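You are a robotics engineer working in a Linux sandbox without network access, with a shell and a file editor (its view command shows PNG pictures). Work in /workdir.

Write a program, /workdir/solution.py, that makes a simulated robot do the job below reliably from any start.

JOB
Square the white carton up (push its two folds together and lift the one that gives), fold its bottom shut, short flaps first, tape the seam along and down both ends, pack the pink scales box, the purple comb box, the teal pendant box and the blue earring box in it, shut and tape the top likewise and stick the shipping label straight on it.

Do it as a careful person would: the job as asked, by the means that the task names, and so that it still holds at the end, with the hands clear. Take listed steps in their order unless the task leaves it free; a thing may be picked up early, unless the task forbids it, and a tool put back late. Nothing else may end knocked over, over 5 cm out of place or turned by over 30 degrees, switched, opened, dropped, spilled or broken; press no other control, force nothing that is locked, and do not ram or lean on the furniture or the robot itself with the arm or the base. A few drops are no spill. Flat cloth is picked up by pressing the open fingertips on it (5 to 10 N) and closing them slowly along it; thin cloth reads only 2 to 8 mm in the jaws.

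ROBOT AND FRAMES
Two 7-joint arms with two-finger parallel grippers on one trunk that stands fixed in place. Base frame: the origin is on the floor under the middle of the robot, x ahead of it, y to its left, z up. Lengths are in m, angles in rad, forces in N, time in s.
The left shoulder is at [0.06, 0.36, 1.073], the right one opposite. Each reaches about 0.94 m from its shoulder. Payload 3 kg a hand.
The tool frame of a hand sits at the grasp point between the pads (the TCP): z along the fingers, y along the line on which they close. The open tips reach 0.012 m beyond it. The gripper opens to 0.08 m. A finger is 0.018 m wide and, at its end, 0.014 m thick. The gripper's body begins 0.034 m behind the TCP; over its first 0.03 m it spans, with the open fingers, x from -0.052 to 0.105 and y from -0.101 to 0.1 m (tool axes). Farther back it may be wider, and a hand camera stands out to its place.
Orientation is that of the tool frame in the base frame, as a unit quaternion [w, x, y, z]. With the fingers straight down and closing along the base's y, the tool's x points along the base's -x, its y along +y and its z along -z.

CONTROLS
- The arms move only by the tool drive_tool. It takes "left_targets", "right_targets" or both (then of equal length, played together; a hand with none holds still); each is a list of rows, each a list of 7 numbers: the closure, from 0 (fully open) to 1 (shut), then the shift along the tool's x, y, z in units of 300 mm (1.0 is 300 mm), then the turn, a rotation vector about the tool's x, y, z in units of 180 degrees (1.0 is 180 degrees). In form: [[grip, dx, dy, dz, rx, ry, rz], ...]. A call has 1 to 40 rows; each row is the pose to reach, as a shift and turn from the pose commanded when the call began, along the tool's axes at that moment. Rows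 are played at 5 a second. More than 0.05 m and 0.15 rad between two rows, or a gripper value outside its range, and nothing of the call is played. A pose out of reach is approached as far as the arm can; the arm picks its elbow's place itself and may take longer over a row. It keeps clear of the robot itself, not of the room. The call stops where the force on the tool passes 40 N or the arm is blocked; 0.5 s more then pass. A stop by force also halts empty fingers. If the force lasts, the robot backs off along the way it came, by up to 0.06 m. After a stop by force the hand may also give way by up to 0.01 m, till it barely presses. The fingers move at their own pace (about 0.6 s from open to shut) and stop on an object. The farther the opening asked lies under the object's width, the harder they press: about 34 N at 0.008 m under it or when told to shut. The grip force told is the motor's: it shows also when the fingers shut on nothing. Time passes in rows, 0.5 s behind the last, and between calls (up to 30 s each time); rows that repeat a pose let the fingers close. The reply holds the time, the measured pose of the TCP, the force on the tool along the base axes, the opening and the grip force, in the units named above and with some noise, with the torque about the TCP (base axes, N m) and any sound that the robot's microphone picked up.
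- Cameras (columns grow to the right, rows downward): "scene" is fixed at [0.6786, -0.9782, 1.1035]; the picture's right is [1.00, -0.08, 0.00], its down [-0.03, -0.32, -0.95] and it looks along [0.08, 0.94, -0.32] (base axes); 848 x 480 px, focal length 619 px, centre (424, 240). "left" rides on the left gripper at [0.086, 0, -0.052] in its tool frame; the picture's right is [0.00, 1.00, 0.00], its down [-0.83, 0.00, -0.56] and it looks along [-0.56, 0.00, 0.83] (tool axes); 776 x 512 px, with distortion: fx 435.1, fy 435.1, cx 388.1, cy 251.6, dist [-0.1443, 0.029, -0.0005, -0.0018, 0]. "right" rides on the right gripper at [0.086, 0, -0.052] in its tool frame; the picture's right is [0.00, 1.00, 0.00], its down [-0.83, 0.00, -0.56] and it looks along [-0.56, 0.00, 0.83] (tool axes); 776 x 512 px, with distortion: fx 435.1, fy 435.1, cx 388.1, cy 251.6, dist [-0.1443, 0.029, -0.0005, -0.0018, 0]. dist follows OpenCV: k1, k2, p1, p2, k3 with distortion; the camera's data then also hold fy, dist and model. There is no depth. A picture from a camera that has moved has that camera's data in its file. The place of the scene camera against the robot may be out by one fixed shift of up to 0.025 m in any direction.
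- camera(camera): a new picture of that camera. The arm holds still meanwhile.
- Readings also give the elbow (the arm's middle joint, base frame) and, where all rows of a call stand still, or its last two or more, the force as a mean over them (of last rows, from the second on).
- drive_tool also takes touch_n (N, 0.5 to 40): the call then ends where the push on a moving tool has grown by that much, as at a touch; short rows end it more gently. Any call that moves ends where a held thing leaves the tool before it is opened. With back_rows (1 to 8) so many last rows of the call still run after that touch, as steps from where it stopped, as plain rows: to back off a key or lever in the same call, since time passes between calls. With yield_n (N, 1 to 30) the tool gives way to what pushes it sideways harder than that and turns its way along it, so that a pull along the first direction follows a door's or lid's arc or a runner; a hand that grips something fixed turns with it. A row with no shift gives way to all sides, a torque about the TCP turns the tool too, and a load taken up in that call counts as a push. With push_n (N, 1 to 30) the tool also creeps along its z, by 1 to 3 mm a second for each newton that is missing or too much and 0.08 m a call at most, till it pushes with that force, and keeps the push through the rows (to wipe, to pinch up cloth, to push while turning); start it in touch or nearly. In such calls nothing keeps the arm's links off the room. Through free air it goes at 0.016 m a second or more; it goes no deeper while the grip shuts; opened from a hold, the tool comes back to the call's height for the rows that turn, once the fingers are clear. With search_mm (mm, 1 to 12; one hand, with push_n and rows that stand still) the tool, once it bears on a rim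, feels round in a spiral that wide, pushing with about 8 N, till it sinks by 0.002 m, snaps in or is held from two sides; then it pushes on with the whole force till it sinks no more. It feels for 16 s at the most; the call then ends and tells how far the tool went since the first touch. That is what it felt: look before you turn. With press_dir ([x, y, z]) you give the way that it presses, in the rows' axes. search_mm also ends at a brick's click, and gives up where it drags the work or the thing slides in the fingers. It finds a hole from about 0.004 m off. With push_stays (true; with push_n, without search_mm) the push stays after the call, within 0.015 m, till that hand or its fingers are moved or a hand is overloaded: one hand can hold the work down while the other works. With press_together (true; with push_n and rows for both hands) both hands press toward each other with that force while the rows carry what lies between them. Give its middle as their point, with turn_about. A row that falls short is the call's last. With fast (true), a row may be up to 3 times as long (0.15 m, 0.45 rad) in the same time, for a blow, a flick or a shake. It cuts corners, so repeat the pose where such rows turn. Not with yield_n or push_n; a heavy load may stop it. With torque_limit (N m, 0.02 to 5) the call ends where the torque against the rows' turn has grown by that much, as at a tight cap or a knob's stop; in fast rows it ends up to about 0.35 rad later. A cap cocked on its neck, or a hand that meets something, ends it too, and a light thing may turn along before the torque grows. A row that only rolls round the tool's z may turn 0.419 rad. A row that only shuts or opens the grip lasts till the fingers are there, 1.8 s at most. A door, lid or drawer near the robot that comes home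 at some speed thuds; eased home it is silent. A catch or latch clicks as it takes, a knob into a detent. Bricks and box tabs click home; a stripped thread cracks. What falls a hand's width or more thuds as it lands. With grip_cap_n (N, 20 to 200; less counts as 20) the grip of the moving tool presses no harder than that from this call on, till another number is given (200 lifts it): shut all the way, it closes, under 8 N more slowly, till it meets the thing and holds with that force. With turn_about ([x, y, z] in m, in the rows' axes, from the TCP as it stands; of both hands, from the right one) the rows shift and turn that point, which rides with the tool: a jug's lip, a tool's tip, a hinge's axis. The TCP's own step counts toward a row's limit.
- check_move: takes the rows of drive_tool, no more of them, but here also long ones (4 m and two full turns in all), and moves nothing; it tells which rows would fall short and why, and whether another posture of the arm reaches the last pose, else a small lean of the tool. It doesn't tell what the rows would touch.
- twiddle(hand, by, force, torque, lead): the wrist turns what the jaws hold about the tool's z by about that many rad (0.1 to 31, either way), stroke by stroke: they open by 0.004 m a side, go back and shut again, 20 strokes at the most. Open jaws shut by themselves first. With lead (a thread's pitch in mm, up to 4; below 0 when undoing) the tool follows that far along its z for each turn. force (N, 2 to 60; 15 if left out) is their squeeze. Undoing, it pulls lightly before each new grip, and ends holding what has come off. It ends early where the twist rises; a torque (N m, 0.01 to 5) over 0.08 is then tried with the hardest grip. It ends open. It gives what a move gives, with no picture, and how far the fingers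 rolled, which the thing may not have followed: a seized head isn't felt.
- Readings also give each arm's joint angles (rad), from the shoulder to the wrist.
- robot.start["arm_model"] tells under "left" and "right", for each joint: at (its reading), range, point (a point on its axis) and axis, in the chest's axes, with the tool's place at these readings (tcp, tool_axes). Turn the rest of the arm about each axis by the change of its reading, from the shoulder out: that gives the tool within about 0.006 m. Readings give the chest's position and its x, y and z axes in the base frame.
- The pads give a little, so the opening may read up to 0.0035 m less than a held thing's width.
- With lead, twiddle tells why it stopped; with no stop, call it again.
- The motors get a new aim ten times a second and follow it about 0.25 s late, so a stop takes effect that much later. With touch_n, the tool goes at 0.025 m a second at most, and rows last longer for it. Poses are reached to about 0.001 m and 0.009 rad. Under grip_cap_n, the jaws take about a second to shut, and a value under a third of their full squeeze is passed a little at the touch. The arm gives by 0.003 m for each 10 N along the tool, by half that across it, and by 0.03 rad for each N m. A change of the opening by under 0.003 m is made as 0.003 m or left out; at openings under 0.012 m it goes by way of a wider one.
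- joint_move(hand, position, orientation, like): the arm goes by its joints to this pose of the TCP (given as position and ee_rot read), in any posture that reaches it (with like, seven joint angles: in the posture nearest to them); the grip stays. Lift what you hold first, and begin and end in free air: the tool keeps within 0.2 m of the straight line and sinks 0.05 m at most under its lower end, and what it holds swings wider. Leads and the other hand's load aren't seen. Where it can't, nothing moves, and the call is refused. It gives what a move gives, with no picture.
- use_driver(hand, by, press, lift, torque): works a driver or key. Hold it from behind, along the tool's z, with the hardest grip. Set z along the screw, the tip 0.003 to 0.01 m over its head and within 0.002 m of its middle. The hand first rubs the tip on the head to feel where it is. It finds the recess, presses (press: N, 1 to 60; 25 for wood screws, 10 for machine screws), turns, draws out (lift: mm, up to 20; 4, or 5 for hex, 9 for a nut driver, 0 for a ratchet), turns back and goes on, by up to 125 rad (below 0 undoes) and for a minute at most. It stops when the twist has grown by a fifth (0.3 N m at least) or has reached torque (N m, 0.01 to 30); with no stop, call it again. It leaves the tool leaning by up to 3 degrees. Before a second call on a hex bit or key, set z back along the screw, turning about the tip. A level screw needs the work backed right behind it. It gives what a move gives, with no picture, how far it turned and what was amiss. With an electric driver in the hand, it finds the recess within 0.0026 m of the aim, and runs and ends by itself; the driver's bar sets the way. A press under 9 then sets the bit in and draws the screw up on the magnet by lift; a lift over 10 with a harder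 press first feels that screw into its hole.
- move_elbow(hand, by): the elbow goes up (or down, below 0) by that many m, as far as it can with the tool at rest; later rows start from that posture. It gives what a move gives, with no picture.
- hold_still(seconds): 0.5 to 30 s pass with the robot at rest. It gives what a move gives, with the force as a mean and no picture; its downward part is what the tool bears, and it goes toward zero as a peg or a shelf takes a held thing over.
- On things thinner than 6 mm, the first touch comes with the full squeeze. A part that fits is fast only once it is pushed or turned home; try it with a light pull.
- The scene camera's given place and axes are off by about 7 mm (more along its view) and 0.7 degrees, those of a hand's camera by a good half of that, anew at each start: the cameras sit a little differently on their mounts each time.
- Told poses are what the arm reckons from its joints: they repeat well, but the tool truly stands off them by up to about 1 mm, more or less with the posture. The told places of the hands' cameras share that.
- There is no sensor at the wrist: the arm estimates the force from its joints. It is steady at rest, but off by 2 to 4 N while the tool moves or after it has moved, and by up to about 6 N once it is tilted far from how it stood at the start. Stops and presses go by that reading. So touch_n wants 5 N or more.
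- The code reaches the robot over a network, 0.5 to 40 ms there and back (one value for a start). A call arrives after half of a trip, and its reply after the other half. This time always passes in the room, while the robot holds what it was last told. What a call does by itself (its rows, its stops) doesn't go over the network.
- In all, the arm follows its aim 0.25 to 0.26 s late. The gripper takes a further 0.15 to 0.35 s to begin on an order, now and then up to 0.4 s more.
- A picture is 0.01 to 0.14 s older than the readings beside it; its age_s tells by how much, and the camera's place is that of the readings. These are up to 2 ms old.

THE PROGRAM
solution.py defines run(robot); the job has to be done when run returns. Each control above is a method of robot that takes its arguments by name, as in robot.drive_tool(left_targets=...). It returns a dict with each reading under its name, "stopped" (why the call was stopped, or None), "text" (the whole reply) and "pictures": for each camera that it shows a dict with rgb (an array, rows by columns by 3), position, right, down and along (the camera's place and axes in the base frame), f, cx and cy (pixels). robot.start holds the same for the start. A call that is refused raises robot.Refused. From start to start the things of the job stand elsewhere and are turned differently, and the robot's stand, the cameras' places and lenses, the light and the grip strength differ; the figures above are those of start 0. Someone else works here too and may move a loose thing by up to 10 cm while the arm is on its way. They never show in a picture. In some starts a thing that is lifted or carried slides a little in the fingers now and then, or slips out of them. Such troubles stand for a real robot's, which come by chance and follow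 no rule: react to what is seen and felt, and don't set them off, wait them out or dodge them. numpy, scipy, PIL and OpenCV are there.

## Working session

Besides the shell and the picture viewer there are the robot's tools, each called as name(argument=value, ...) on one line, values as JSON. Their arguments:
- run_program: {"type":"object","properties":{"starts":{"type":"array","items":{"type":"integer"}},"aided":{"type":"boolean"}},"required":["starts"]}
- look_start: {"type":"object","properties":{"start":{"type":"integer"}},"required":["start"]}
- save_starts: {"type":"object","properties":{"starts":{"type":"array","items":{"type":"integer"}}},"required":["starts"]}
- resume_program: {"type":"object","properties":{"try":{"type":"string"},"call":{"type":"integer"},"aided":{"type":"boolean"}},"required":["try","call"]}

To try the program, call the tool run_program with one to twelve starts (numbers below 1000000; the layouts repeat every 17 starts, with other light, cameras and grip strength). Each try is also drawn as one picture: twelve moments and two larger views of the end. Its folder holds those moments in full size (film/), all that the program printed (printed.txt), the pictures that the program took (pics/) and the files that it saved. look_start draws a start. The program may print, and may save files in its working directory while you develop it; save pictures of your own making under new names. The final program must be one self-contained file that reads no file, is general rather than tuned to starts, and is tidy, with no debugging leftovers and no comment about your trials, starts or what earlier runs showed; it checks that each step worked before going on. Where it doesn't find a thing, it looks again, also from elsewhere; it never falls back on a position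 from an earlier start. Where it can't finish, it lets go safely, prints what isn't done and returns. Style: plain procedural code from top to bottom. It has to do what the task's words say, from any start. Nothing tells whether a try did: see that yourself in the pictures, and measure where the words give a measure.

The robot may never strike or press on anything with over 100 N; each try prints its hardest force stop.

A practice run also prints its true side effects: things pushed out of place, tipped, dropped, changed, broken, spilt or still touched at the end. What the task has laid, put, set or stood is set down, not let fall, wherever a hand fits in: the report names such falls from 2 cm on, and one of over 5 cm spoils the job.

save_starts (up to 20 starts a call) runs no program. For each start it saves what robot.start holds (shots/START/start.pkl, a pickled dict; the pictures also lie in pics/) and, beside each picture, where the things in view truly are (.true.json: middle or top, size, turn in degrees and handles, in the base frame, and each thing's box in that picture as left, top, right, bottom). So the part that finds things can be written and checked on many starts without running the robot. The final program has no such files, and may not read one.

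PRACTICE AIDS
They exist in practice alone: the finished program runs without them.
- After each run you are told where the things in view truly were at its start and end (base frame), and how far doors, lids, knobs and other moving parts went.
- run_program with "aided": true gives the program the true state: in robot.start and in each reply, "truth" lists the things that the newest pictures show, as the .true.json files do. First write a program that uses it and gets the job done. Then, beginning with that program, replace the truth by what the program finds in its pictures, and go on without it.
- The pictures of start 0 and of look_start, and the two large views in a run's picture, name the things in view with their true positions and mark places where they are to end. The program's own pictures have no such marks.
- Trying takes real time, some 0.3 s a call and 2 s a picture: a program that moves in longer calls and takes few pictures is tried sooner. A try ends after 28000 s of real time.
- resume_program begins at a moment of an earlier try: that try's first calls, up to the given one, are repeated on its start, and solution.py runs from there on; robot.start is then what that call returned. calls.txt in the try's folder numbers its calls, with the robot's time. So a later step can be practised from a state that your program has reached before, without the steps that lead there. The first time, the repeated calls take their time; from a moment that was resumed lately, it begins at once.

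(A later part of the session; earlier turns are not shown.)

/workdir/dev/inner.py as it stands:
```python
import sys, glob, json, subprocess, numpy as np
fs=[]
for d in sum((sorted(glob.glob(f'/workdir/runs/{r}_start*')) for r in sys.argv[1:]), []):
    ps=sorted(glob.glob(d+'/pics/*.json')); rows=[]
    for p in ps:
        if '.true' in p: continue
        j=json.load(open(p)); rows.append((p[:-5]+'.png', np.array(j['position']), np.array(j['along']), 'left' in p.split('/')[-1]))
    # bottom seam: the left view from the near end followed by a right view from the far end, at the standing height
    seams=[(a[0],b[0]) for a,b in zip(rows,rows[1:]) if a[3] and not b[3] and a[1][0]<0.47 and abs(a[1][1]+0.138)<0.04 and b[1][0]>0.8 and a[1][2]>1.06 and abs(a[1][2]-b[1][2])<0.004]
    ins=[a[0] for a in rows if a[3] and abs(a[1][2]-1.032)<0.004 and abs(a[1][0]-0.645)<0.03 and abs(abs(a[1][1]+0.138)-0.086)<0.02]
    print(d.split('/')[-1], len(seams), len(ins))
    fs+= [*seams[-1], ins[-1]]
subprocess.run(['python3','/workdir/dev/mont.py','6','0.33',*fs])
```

View /workdir/dev/m.jpg

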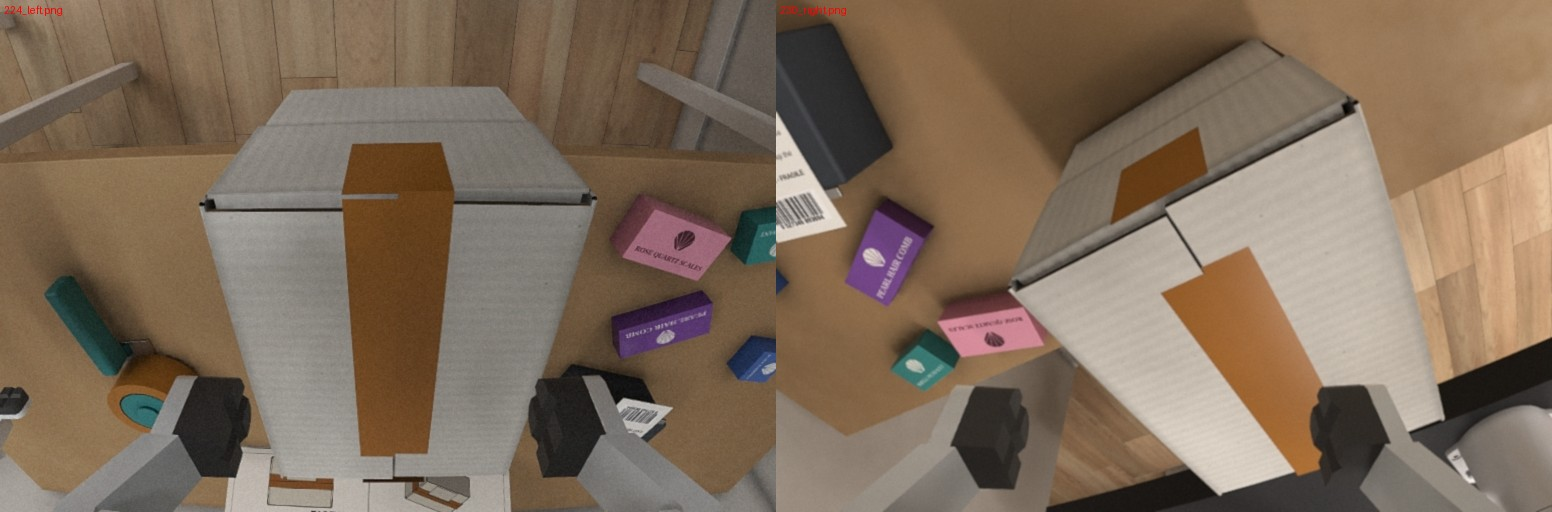

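```bash
cd /workdir; cat dev/hooks.py
```

```text
# ======================= development hooks =======================
import sys, json, pickle, glob, time, traceback
LOG = open("log.txt", "w"); CK = open("ck.pkl", "wb"); D = {"n": 0, "calls": 0, "T": {}, "last": {}}
NAMES = {"pink": "pink scales box", "purple": "purple comb box", "teal": "teal pendant box", "blue": "blue earring box", "gun": "teal tape gun", "label": "shipping label"}
def log(*a): print(*a, file=LOG, flush=True)
def where():
    f = sys._getframe(2); out = []
    while f and f.f_code.co_name != "run":
        if f.f_code.co_name not in ("ask", "drive", "move", "move_both", "<listcomp>", "<lambda>", "<dictcomp>", "<genexpr>", "_ask", "_see", "_look", "_wrapped"): out.append(f)
        f = f.f_back
    return "/".join(g.f_code.co_name for g in out[:2][::-1]) + ":%d" % (out[0].f_lineno if out else 0)
def carton_text(T):
    c = T.get("white carton")
    return "" if not c else "C%s y%s t%s %s" % (c["centre"], c["yaw"], c["tilt"], " ".join("%s=%d" % ("".join(w[0].upper() if w == "back" else w[0] for w in k.split()[2:4]), round(t["now"])) for k, t in sorted(T.items()) if "now" in t and abs(t["now"]) > 1.5 and k.split()[2:4] not in (["back", "wall"], ["right", "wall"])))
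def truth_changes():
    T = D["T"] = {t["name"]: t for t in latest.get("truth") or []}; out = []
    now = {"carton": carton_text(T), **{k: "%s%s y%s t%s" % (k, T[n]["centre"], T[n]["yaw"], T[n]["tilt"]) for k, n in NAMES.items() if n in T}}
    for k, s in now.items():
        if s and D["last"].get(k) != s: out.append(s); D["last"][k] = s
    return "; ".join(out).replace(", ", " ").replace(" 0.", " .").replace("[0.", "[.").replace("-0.", "-.")
_ask0, _see0, _look0 = ask, see, look
def _ask(control, **a):
    D["calls"] += 1
    try: _ask0(control, **a)
    except Trouble as e: log("REFUSED", where(), e); raise
    ch = truth_changes()
    if control != "camera":
        hs = [h for h in HANDS if h + "_targets" in a] or HANDS
        extra = [l[:140] for l in latest["text"].split("\n") if not l.startswith(("left_", "right_", "chest", "t:", "truth", "left joints", "right joints")) and l.strip()]
        extra = ["TOUCH" if "as much as was asked" in l else l for l in extra]
        log("%d t%.0f %s" % (D["calls"], latest["t"], where()), *["%s%s F%s T%.2f w%.1f e%.0f,%.0f" % (h[0], np.round(np.array(latest[h + "_position"]) * 1000).astype(int).tolist(), np.round(force(h)).astype(int).tolist(), latest[h + "_wrist_torque"][1], width(h) * 1000, latest[h + "_elbow"][1] * 100, latest[h + "_elbow"][2] * 100) for h in hs], *extra)
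    if ch: log("     =", ch)
def _see(name, views, radius=0.13):
    t0 = time.process_time(); ok = _see0(name, views, radius); T = things[name]; t = D["T"].get(NAMES.get(name)); err = ""
    if t: err = "err %s %.0f" % (np.round((T[:3, 3] - t["centre"]) * 1000).astype(int), (yaw_of(T) - t["yaw"] + 45) % 90 - 45)
    log("   see", name, ok, "%.2f" % D.get("fit", 0), T[:2, 3].round(4), "%.1f" % yaw_of(T), err, "%.1fs" % (time.process_time() - t0))
    return ok
_search0 = search
def search(*a):
    r = _search0(*a); D["fit"] = r[1]; return r
def snap(cam, tag=""):
    ask("camera", camera=cam); keep(cam, tag)
def keep(cam, tag):
    D["n"] += 1; p = latest["pictures"][cam]; nm = "v%03d_%s_%s" % (D["n"], cam, tag)
    cv2.imwrite(nm + ".png", p["rgb"][..., ::-1])
    json.dump({**{k: np.asarray(v).tolist() for k, v in p.items() if k != "rgb"}, "truth": latest.get("truth"), "hands": {h: tool(h).tolist() for h in HANDS}, "opening": width(cam) if cam in HANDS else 0, "things": {k: v.tolist() for k, v in things.items()}, "camera": {k: np.asarray(v).tolist() for k, v in cameras.get(cam, {}).items()}}, open(nm + ".json", "w"))
    log("   pic", nm)
def _look(hand):
    v = _look0(hand); keep(hand, where().split("/")[-1].split(":")[0]); return v
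_refine0 = refine
def refine(views, model, *a):
    r = _refine0(views, model, *a)
    if sys._getframe(1).f_code.co_name == "<genexpr>": log("   fit %.2f" % r[1], r[0][:2, 3].round(4), "%.1f" % yaw_of(r[0]))
    return r
_print0 = print
def print(*a, **k):
    _print0(*a, **k)
    if "file" not in k: log("PRINT", *a)
_lc0 = locate_carton
def locate_carton(*a):
    K = _lc0(*a); T = D["T"]; log("   carton seen", K[:2, 3].round(4), "%.1f" % yaw_of(K)); return K
_sh0 = see_handle
def see_handle():
    r = _sh0(); g = D["T"].get("teal tape gun"); log("   handle", (r[0][:3, 3] * 1000).round(), r[0][2, 0].round(3), "plate %.0f" % (r[1] * 1000), g and (apply(inv(tool("right")), g["centre"]) * 1000).round()); return r
ask, see, look = _ask, _see, _look
STATE = ("aims", "jaws", "things", "cameras", "models", "solids")
def run(robot):
    latest.update(robot.start, robot=robot); first = 0; t0 = time.time()
    for hand in HANDS: aims[hand], jaws[hand] = tool(hand), 0.08
    if latest["t"] > 0:
        best = None
        for f in sorted(glob.glob("/workdir/runs/%s/ck.pkl" % globals().get("FROM", "*"))):
            with open(f, "rb") as fh:
                while True:
                    try: e = pickle.load(fh)
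                    except Exception: break
                    if abs(e["t"] - latest["t"]) < 20 and np.abs(np.array(e["at"]) - [latest[h + "_position"] for h in HANDS]).max() < 0.002 and (best is None or abs(e["t"] - latest["t"]) <= abs(best["t"] - latest["t"])): best = e
        first = best["step"]; D["calls"] = best["calls"]
        for k in STATE:
            if k in best: globals()[k].update(best[k])
    for number, (name, step) in list(enumerate(STEPS))[first:LAST]:
        pickle.dump({"step": number, "t": latest["t"], "calls": D["calls"], "at": [latest[h + "_position"] for h in HANDS], **{k: globals()[k] for k in STATE}}, CK); CK.flush()
        log("#### STEP %d %s at call %d t%.0f real %.0f" % (number, name, D["calls"], latest["t"], time.time() - t0))
        try:
            if number and SCENE: snap("scene", "step%d" % number)
            step()
        except Trouble as trouble:
            log("TROUBLE", trouble, [(f.name, f.lineno) for f in traceback.extract_tb(trouble.__traceback__)][1:]); log([latest[h + "_joint angles"] for h in HANDS], [latest[h + "_elbow"] for h in HANDS]); print("TROUBLE", name, trouble)
            snap("scene", "trouble"); snap("left", "trouble"); snap("right", "trouble"); return
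    snap("scene", "end"); log("DONE real %.0f" % (time.time() - t0))
_ff0 = find_fallen_gun
def find_fallen_gun():
    G = _ff0(); g = D["T"].get("teal tape gun"); log("FOUND", G[:3, 3].round(3), "yaw %.0f pitch %.0f up %.0f" % (yaw_of(G), -np.degrees(np.arcsin(G[2, 0])), G[2, 2]), g and (g["centre"], g["yaw"])); return G
_park0 = park
def park(hand):
    _park0(hand)
    if hand == "right": log("   joints", np.round(latest["right_joint angles"], 2))
```

```bash
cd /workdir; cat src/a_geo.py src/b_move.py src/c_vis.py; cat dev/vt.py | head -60
```

```text
"""Squares a flat carton up, shuts and tapes its bottom, packs four boxes, shuts and tapes its top and labels it.

Lengths are in m and forces in N; angles are in degrees unless said otherwise. Poses are 4 x 4 matrices.
"""
from itertools import product

import cv2
import numpy as np
from scipy.ndimage import map_coordinates
from scipy.optimize import minimize
from scipy.spatial.transform import Rotation
from scipy.stats import siegelslopes

X, Y, Z = np.eye(3)
inv = np.linalg.inv
norm = np.linalg.norm


class Trouble(Exception):
    """A step did not go as it should."""


class Slipped(Trouble):
    """What a hand held has left its fingers."""


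# ---------------------------------------------------------------- geometry

def unit(v):
    return np.asarray(v, float) / norm(v)


def rot(axis, degrees):
    return Rotation.from_rotvec(unit(axis) * np.radians(degrees)).as_matrix()


def pose(p, R=np.eye(3)):
    T = np.eye(4)
    T[:3, :3], T[:3, 3] = R, p
    return T


def placed(x, y, z, yaw=0.0):
    return pose([x, y, z], rot(Z, yaw))


def raised(T, height):
    return pose(height * Z) @ T


def at_height(T, height):
    return raised(T, height - T[2, 3])


def yaw_of(T):
    return np.degrees(np.arctan2(T[1, 0], T[0, 0]))


def apply(T, points):
    return np.asarray(points, float) @ T[:3, :3].T + T[:3, 3]


def between(A, B, share):
    turn = Rotation.from_matrix(A[:3, :3].T @ B[:3, :3]).as_rotvec()
    return pose(A[:3, 3] + share * (B[:3, 3] - A[:3, 3]), A[:3, :3] @ Rotation.from_rotvec(share * turn).as_matrix())


def close(A, B, distance, angle):
    turn = Rotation.from_matrix(A[:3, :3].T @ B[:3, :3]).magnitude()
    return norm(A[:3, 3] - B[:3, 3]) < distance and np.degrees(turn) < angle


def axes(yaw=0.0, lean=0.0):
    """Tool axes: fingers down and camera toward the robot, turned by yaw, the fingers leant to the camera's side."""
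    return rot(Z, yaw) @ rot(Y, 180 + lean)


def tips(point, R, spot=(0, 0, 0.012)):
    """The tool pose with axes R that puts a spot of the fingers (in tool axes) on a point."""
    return pose(np.asarray(point) - R @ spot, R)


def to_numbers(T):
    """A tool pose as place, tilt from straight down and yaw (rad). Straight lines in these never wind the wrist up."""
    tilt = np.cross(-Z, T[:3, 2])
    tilt *= np.arccos(np.clip(-T[2, 2], -1, 1)) / max(norm(tilt), 1e-9)
    yaw = np.radians(yaw_of(Rotation.from_rotvec(-tilt).as_matrix() @ T[:3, :3] @ axes()))
    return np.r_[T[:3, 3], tilt[:2], (yaw + 3.6) % (2 * np.pi) - 3.6]


def to_pose(numbers):
    return pose(numbers[:3], Rotation.from_rotvec([*numbers[3:5], 0]).as_matrix() @ axes(np.degrees(numbers[5])))


# ---------------------------------------------------------------- moving

HANDS = ("left", "right")
SIDE = {"left": 1, "right": -1}
ELBOW_IN = [0.95, 0.75, -1.05, 1.9, 1.4, 1.6, 1.2]  # the left arm's joint angles (rad) with the elbow turned inward
ELBOW_UP = [-0.2, 0, 0, 2.1, 0, 1, -0.2]  # the right arm's at rest
latest = {}  # the robot, and the newest of its readings
aims = {}  # the pose last asked of each hand
jaws = {}  # the opening last asked of each hand
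sounds = []  # what the microphone has picked up


def ask(control, **arguments):
    try:
        latest.update(getattr(latest["robot"], control)(**arguments))
    except latest["robot"].Refused as refusal:
        raise Trouble(f"the robot refused a move: {refusal}") from None
    for line in latest["text"].splitlines():
        if line.startswith("heard"):
            sounds.extend(line.replace(",", " ").split()[1:])


def tool(hand):
    w, x, y, z = latest[hand + "_ee_rot"]
    return pose(latest[hand + "_position"], Rotation.from_quat([x, y, z, w]).as_matrix())


def force(hand):
    return np.array(latest[hand + "_contact_force"])


def width(hand):
    return latest[hand + "_grip_width"]


def row(hand, T):
    change = inv(aims[hand]) @ T
    turn = Rotation.from_matrix(change[:3, :3]).as_rotvec()
    return np.r_[1 - jaws[hand] / 0.08, change[:3, 3] / 0.3, turn / np.pi].tolist()


def drive(paths, **options):
    """Plays one list of poses for each hand. Returns True if it ended at a touch that was asked for."""
    for first in range(0, max(map(len, paths.values())), 40):
        part = {hand: path[first:first + 40] for hand, path in paths.items()}
        ask("drive_tool", **{hand + "_targets": [row(hand, T) for T in path] for hand, path in part.items()}, **options)
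        stop, short = latest["stopped"], "out of reach" in latest["text"]
        for hand, path in part.items():
            aims[hand] = tool(hand) if stop or short else path[-1]
        if stop and "as much as was asked" in latest["text"]:
            return True
        if stop and "left the tool" in stop:
            raise Slipped("a held thing slipped out of the fingers")
        if stop or (short and not all(close(aims[hand], path[-1], 0.015, 4) for hand, path in part.items())):
            raise Trouble(f"the arm stopped: {stop or 'a pose is out of reach'}")
    return False


def move(left=None, right=None, step=0.04, turn=0.13, rest=0, **options):
    """Takes the hands through a pose or a list of poses, by at most step (m) and turn (rad) a row."""
    goals = {hand: [to_numbers(T) for T in [aims[hand], *np.reshape(goal, (-1, 4, 4))]]
             for hand, goal in zip(HANDS, (left, right)) if goal is not None}
    paths = {hand: [] for hand in goals}
    for k in range(1, max(map(len, goals.values()))):
        legs = {hand: (way[min(k, len(way)) - 1], way[min(k, len(way) - 1)]) for hand, way in goals.items()}
        rows = max(max(norm((b - a)[:3]) / step, (norm((b - a)[3:5]) + abs(b - a)[5]) / turn) for a, b in legs.values())
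        for hand, (a, b) in legs.items():
            paths[hand] += [to_pose(q) for q in np.linspace(a, b, int(rows + 1.999) + (rows < 0.001))[1:]]
    return drive({hand: path + path[-1:] * rest for hand, path in paths.items()}, **options)


def move_both(pairs, **options):
    return move([pair[0] for pair in pairs], [pair[1] for pair in pairs], **options)


def grip(left=None, right=None, **options):
    openings = {hand: opening for hand, opening in zip(HANDS, (left, right)) if opening is not None}
    jaws.update(openings)
    drive({hand: [aims[hand]] for hand in openings}, **options)


def settle(hand):
    """In free air, takes out what the arm's aim has drifted by at stops."""
    goal = aims[hand]
    if not close(goal, tool(hand), 0.0012, 0.6):
        aims[hand] = tool(hand)
        move(**{hand: goal}, rest=1)


def change_posture(hand, T, like):
    """Takes a hand through free air to T, with the arm's joints near some angles."""
    x, y, z, w = Rotation.from_matrix(T[:3, :3]).as_quat()
    for _ in range(4):
        try:
            ask("joint_move", hand=hand, position=T[:3, 3].tolist(), orientation=[w, x, y, z], like=like)
            aims[hand] = tool(hand)
            return
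        except Trouble:  # there is no way from here, so part of it is gone by the tool
            move(**{hand: between(aims[hand], T, 0.3)})


def tuck_elbow(goal, limit=0.3):
    """Takes the left hand high above a goal in a posture that keeps the elbow inward, off the room's wall."""
    if latest["left_elbow"][1] > limit or not close(aims["left"], goal, 0.25, 45):
        move(left=at_height(aims["left"], max(1.08, aims["left"][2, 3])))
        change_posture("left", at_height(goal, 1.08), ELBOW_IN)


def stretch(hand, T):
    """The line from the shoulder to the wrist, which is set off from the axis of the tool at T. Its limit is 0.72."""
    line = apply(T, [0, 0, -0.207]) - latest["chest position"] - [0.06, 0.36 * SIDE[hand], 0]
    return line - 0.088 * unit(line - line @ T[:3, 2] * T[:3, 2])


def reachable(hand, T):
    return norm(stretch(hand, T)) < 0.709


def overhead(hand, T, height):
    """The pose above T at a height, drawn in where the arm is too short for it."""
    T = at_height(T, max(height, T[2, 3]))
    return pose(min(0.712 - norm(stretch(hand, T)), 0) * unit(stretch(hand, T))) @ T


def travel(height, **goals):
    """Takes hands up to a height, across and down to their goals in free air."""
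    move(**{hand: [overhead(hand, aims[hand], height), overhead(hand, goal, height), goal]
            for hand, goal in goals.items()}, rest=1)
    for hand in goals:
        settle(hand)


def slide(hand, path, below, press):
    """Feels for a thing down to below the path's start, presses on it by so much more and draws it along the path."""
    touched = move(**{hand: raised(path[0], -below)}, step=0.002, touch_n=5)
    if touched:
        rise = aims[hand][2, 3] - press - path[0][2, 3]
        move(**{hand: [raised(T, rise) for T in path]}, step=0.008, turn=0.06, rest=1)
    return touched


def park(hand):
    """Lifts a hand clear of everything and takes it to its own side."""
    travel(1.08, **{hand: pose([0.58, 0.35 * SIDE[hand] - 0.13, 1.08], axes())})
    if hand == "right" and abs(latest["right_joint angles"][0]) > 1:  # the shoulder has wound up
        change_posture(hand, aims[hand], ELBOW_UP)


# ---------------------------------------------------------------- seeing

CAMERA = pose([0.0864, 0, -0.0522], rot(Y, -34.22) @ rot(Z, 90))
# Each hue begins at one colour and is full at another; colours are log(red / green), log(blue / green).
HUES = {"pink": ((0.09, 0.04), (0.23, 0.1)), "purple": ((0.16, 0.12), (0.3, 0.32)),
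        "teal": ((0.12, -0.28), (-0.16, -0.19)), "blue": ((0.05, 0.04), (-0.05, 0.19)),
        "brown": ((0.1, -0.2), (0.22, -0.44))}


def project(view, points):
    """The pixels (column, row) of points in the base frame; NaN behind the camera or far outside."""
    p = (points - view["eye"][:3, 3]) @ view["eye"][:3, :3]
    depth = np.where(p[..., 2] > 0.01, p[..., 2], np.nan)
    x, y = p[..., 0] / depth, p[..., 1] / depth
    r2 = x * x + y * y
    k1, k2, p1, p2, k3 = view["dist"]
    k = np.where(r2 < 2.0, 1 + r2 * (k1 + r2 * (k2 + r2 * k3)), np.nan)
    return (view["cx"] + view["f"] * (x * k + 2 * p1 * x * y + p2 * (r2 + 2 * x * x)),
            view["cy"] + view["fy"] * (y * k + 2 * p2 * x * y + p1 * (r2 + 2 * y * y)))


def sample(view, layer, points):
    """A layer's values at the points; NaN outside the picture and behind the fingers."""
    u, v = np.nan_to_num(project(view, points), nan=-9.0)
    return map_coordinates(view[layer], [v, u], order=1, cval=np.nan)


def make_view(picture, opening, camera):
    """Turns a hand camera's picture into one layer per colour. The fingers' grey, as first seen, is the white."""
    view = {k: picture[k] for k in ("f", "fy", "cx", "cy", "dist")}
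    told = pose(picture["position"], np.column_stack([picture[k] for k in ("right", "down", "along")]))
    view["tool"] = tool = told @ inv(CAMERA)
    view["eye"] = tool @ camera["mount"] @ CAMERA
    r, g, b = np.log(cv2.GaussianBlur(picture["rgb"].astype(np.float32), (0, 0), 0.8) + 4).transpose(2, 0, 1)
    view.update(red=r - g, yellow=b - g, light=g)
    greys = apply(tool, [[0.0096, side * (opening / 2 + y), z] for side in (1, -1)
                         for y in (0.0105, 0.0115, 0.0125) for z in (-0.003, 0, 0.003)])
    u, v, light = (view[k] - camera.setdefault(k, np.nanmedian(sample(view, k, greys)))
                   for k in ("red", "yellow", "light"))
    fingers = np.zeros(g.shape, np.uint8)
    for side in (1, -1):
        corners = [[x, side * (opening / 2 + y), z] for x in (-0.011, 0.012)
                   for y, z in ((-0.002, 0.012), (0.016, 0.012), (-0.002, -0.04), (0.032, -0.03))]
        pixels = np.column_stack(project(view, apply(tool, corners)))
        cv2.fillConvexPoly(fingers, cv2.convexHull(np.int32(pixels[np.isfinite(pixels[:, 0])])), 1)
    hidden = np.where(fingers > 0, np.nan, 0)
    grey = np.clip(2 - np.hypot(u - 0.03, v + 0.04) / 0.1, 0, 1)
    view["pad"] = np.clip(np.median(g) + 0.3 - g, 0, 1)
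    view["black"] = np.clip(-0.3 - light, 0, 0.7) / 0.7 + hidden
    view["white"] = grey * np.clip(light + 1.9, 0, 0.7) / 0.7 + hidden
    view["paper"] = grey * np.clip(light + 0.7, 0, 0.7) / 0.7 + hidden
    for name, (begin, full) in HUES.items():
        (a, b), du, dv = np.subtract(full, begin), u - begin[0], v - begin[1]
        view[name] = np.clip((du * a + dv * b - 1.5 * abs(du * b - dv * a)) / (a * a + b * b), 0, 1) + hidden
    return view


def prism(colour, corners, bottom, top, spacing=0.008):
    """An upright prism as points on its edges, each with the normals of the two faces that meet there."""
    a = np.array([[x, y, 0.0] for x, y in corners])
    b = np.roll(a, -1, axis=0)
    normals = [unit(np.cross(q - p, Z)) for p, q in zip(a, b)]
    points = []
    for i, (p, q) in enumerate(zip(a, b)):
        for start, end, other in ((p + top * Z, q + top * Z, Z), (p + bottom * Z, q + bottom * Z, -Z),
                                  (p + bottom * Z, p + top * Z, normals[i - 1])):
            n = round(norm(end - start) / spacing)
            points += [(start + (k + 0.5) / n * (end - start), normals[i], other) for k in range(n)]
    return (colour, *np.array(points).transpose(1, 0, 2))


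def block(colour, size, middle=(0, 0, 0), spacing=0.008):
    (x, y, z), (a, b, c) = middle, np.asarray(size) / 2
    return prism(colour, [(x - a, y - b), (x + a, y - b), (x + a, y + b), (x - a, y + b)], z - c, z + c, spacing)


def drum(colour, x, y, radius, bottom, top):
    angles = np.linspace(0, 2 * np.pi, 20, endpoint=False)
    return prism(colour, np.column_stack([x + radius * np.cos(angles), y + radius * np.sin(angles)]), bottom, top,
                 min(0.008, radius / 2))


def contrast(views, model, poses, reach):
    """For each pose, from 0 to 1: how much of the model's colour ends just at its outline."""
    R, t = poses[:, :3, :3], poses[:, None, :3, 3]
    total = seen = outline = 0
    for view in views:
        eye = (view["eye"][:3, 3] - t) @ R
        for colour, points, first, second in model:
            rim = (((eye - points) * first).sum(2) > 0) != (((eye - points) * second).sum(2) > 0)
            out = reach * (first + second) / (1 + (first * second).sum(1, keepdims=True))
            inside, outside = (sample(view, colour, p @ R.transpose(0, 2, 1) + t) for p in (points - out, points + out))
            valid = rim & np.isfinite(inside - outside)
            total = total + np.where(valid, inside - outside, 0).sum(1)
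            seen, outline = seen + valid.sum(1), outline + rim.sum(1)
    return total / np.maximum(seen, 0.6 * outline / len(views))


def refine(views, model, T, reach, free=(0, 1, 5)):
    """The pose near T whose outline fits best, and how well. free: shifts along and turns about T's axes."""
    lever = max(norm(part[1], axis=1).max() for part in model)

    def moved(values):
        change = np.zeros(6)
        change[list(free)] = values
        return T @ pose(change[:3], Rotation.from_rotvec(change[3:] / lever).as_matrix())

    fine = max(0.0003, 0.003 * min(norm(view["eye"][:3, 3] - T[:3, 3]) for view in views))
    best = np.zeros(len(free))
    for reach in np.geomspace(reach, fine, 4):
        simplex = best + reach * np.vstack([np.zeros(len(free)), np.eye(len(free))])
        best = minimize(lambda v: -sum(contrast(views, model, moved(v)[None], reach * s)[0] for s in (0.5, 1)), best,
                        method="Nelder-Mead",
                        options=dict(initial_simplex=simplex, xatol=reach / 12, fatol=1, maxfev=60 * len(free))).x
    return moved(best), contrast(views, model, moved(best)[None], max(2 * fine, 0.002))[0]


def best_of(fits):
    return max(fits, key=lambda fit: fit[1], default=(None, -1))


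def search(views, model, middle, radius, yaws, step):
    """The best upright pose of the model within radius of middle, and how well it fits."""
    colour, points = model[0][:2]
    anchor = points.mean(0)
    offsets = np.arange(-radius, radius + 1e-6, step)
    spots = np.array([middle + x * X + y * Y + anchor[2] * Z for x in offsets for y in offsets])
    patch = np.array([[x, y, 0] for x in (-1, 0, 1) for y in (-1, 0, 1)]) * step * 1.5
    filled = np.max([np.nan_to_num(sample(view, colour, spots[:, None] + patch)).mean(1) for view in views], axis=0)
    spots = spots[(filled > 0.3) | (norm((spots - middle)[:, :2], axis=1) < 2 * step)]
    turns = [rot(Z, yaw) for yaw in yaws]
    poses = np.array([pose(spot - R @ anchor, R) for spot in spots for R in turns])
    thinned = [(part[0], *(a[::max(1, len(a) // 80)] for a in part[1:])) for part in model]
    scores = np.concatenate([contrast(views, thinned, poses[i:i + 2000], step) for i in range(0, len(poses), 2000)])
    fits = []
    for _ in range(3):
        T = poses[scores.argmax()]
        fits.append(refine(views, model, T, step))
        scores[(norm(poses[:, :3, 3] - T[:3, 3], axis=1) < 2.5 * step) & (poses[:, :3, 0] @ T[:3, 0] > 0.9)] = -1
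    return best_of(fits)


def calibrate(pictures, opening):
    """Finds how a hand's camera sits on its mount from the edges of the dark finger pads."""
    camera = {"mount": np.eye(4)}
    views = [make_view(picture, opening, camera) for picture in pictures]
    view = dict(views[0], pad=np.min([view["pad"] for view in views], axis=0))
    edges = [(np.multiply([x, opening / 2 + y, z], [1, side, 1]), first, second)
             for side in (1, -1) for k in np.linspace(0, 1, 6)
             for x, y, z, first, second in ((0.0096, 0.003 + 0.004 * k, 0.0094, X, Z),
                                            (-0.008, 0.001 + 0.005 * k, -0.0056, -X, -Z),
                                            (0.0096, 0.0091, 0.012 * k - 0.0046, X, side * Y),
                                            (0.013 * k - 0.0062, 0.0083, -0.0056, -Z, side * Y))]
    pads = [("pad", *np.array(edges).transpose(1, 0, 2))]
    steps = np.arange(-0.0135, 0.014, 0.0015)
    poses = np.array([view["tool"] @ pose([x, y, z]) for x in steps for y in steps for z in steps])
    seen, _ = refine([view], pads, poses[contrast([view], pads, poses, 0.0015).argmax()], 0.0015, (0, 1, 2, 3))
    camera = {"mount": inv(seen) @ view["tool"]}
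    make_view(pictures[0], opening, camera)
    return camera
import sys,pickle,json,glob,time; sys.path.insert(0,'/workdir/dev')
for f in ('a_geo','b_move','c_vis','d_things','e_boxes','f_carton','g_tape'): exec(open('/workdir/src/%s.py'%f).read())
import os; os.chdir('/workdir')
from col import truthof
np.set_printoptions(suppress=True,precision=4,linewidth=200)
def tool_of(r,h):
    w,x,y,z=r[h+'_ee_rot']; return pose(r[h+'_position'],Rotation.from_quat([x,y,z,w]).as_matrix())
def shot(s,h,cam=None):
    r=pickle.load(open('/workdir/shots/%d/start.pkl'%s,'rb')); p=r['pictures'][h]
    v=make_view(p,r[h+'_grip_width'],cam or calib(s,h)); v['rgb']=p['rgb']; return v
def draw(v,items,scale=1):
    im=cv2.resize(v['rgb'][...,::-1],None,fx=scale,fy=scale,interpolation=cv2.INTER_CUBIC)
    for model,T in items:
        eye=apply(inv(T),v['eye'][:3,3])
        for c,P,a,b in model:
            rim=(((eye-P)*a).sum(1)>0)!=(((eye-P)*b).sum(1)>0)
            for u,w in zip(*project(v,apply(T,P[rim]))):
                if np.isfinite(u): cv2.circle(im,(int((u+.5)*scale),int((w+.5)*scale)),1,(0,0,255),-1)
    return im
def mont(ims,cols,path='/workdir/dev/m.jpg'):
    ims=list(ims)+[ims[0]*0]*(-len(ims)%cols); cv2.imwrite(path,np.vstack([np.hstack(ims[i:i+cols]) for i in range(0,len(ims),cols)]))
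def runview(f,cam=None,w=0.08):
    j=json.load(open(f.replace('.png','.json'))); j['rgb']=cv2.imread(f.replace('.json','.png'))[...,::-1].copy()
    w=j.get('opening',w)
    if j.get('camera') and cam is None: cam={k:np.array(x) for k,x in j['camera'].items()}
    v=make_view(j,w,cam or calib(int(f.split('start')[1].split('/')[0]),'left' if '_left_' in f else 'right')); v['rgb']=j['rgb']; v['things']={k:np.array(x) for k,x in j.get('things',{}).items()}; v['hands']={k:np.array(x) for k,x in j.get('hands',{}).items()}; v['truth']={t['name']:t for t in j.get('truth') or []}; return v

CAL=pickle.load(open('dev/cal.pkl','rb')) if os.path.exists('dev/cal.pkl') else {}
def calib(s,h):
    if (s,h) not in CAL:
        r=pickle.load(open('/workdir/shots/%d/start.pkl'%s,'rb')); CAL[s,h]=calibrate([r['pictures'][h]],r[h+'_grip_width']); pickle.dump(CAL,open('dev/cal.pkl','wb'))
    return CAL[s,h]

def layer(v,k): return cv2.cvtColor(np.uint8(np.nan_to_num(v[k],nan=.5).clip(0,1)*255),cv2.COLOR_GRAY2BGR)
def rv(run,n): return runview(glob.glob('/workdir/runs/%03d_*/v%03d_*.png'%(run,n))[0]) if isinstance(run,int) else runview(glob.glob('/workdir/runs/%s*/v%03d_*.png'%(run,n))[0])
```

```bash
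cd /workdir && ls runs/125_start88/pics | head -8; grep -n "calibrate\|def look" -A6 src/d_things.py | head -50; ls -d runs/{089,094,101,110,115,125,126}_* | wc -l
```

```text
000_left.json
000_left.png
000_right.json
000_right.png
000_scene.json
000_scene.png
002_left.json
002_left.png
35:def look(hand):
36-    ask("camera", camera=hand)
37-    return make_view(latest["pictures"][hand], width(hand), cameras[hand])
38-
39-
40-def see(name, views, radius=0.13):
41-    """Looks for a thing around its last place. Notes its pose and returns True if it is there."""
--
126:        cameras[hand] = calibrate(pictures[hand], width(hand))
127-        views[hand] = [make_view(picture, width(hand), cameras[hand]) for picture in pictures[hand][1:]]
128-    shape_carton("flat", placed(0.7, -0.2, 0))
129-    things["gun"] = placed(0.75, -0.5, TABLE + 0.029)
130-    things["label"] = placed(0.8, 0.15, TABLE + 0.075)
131-    things.update({name: placed(0.72, 0.2, TABLE + size[2] / 2) for name, size in BOXES.items()})
132-    for name in things:
37
```

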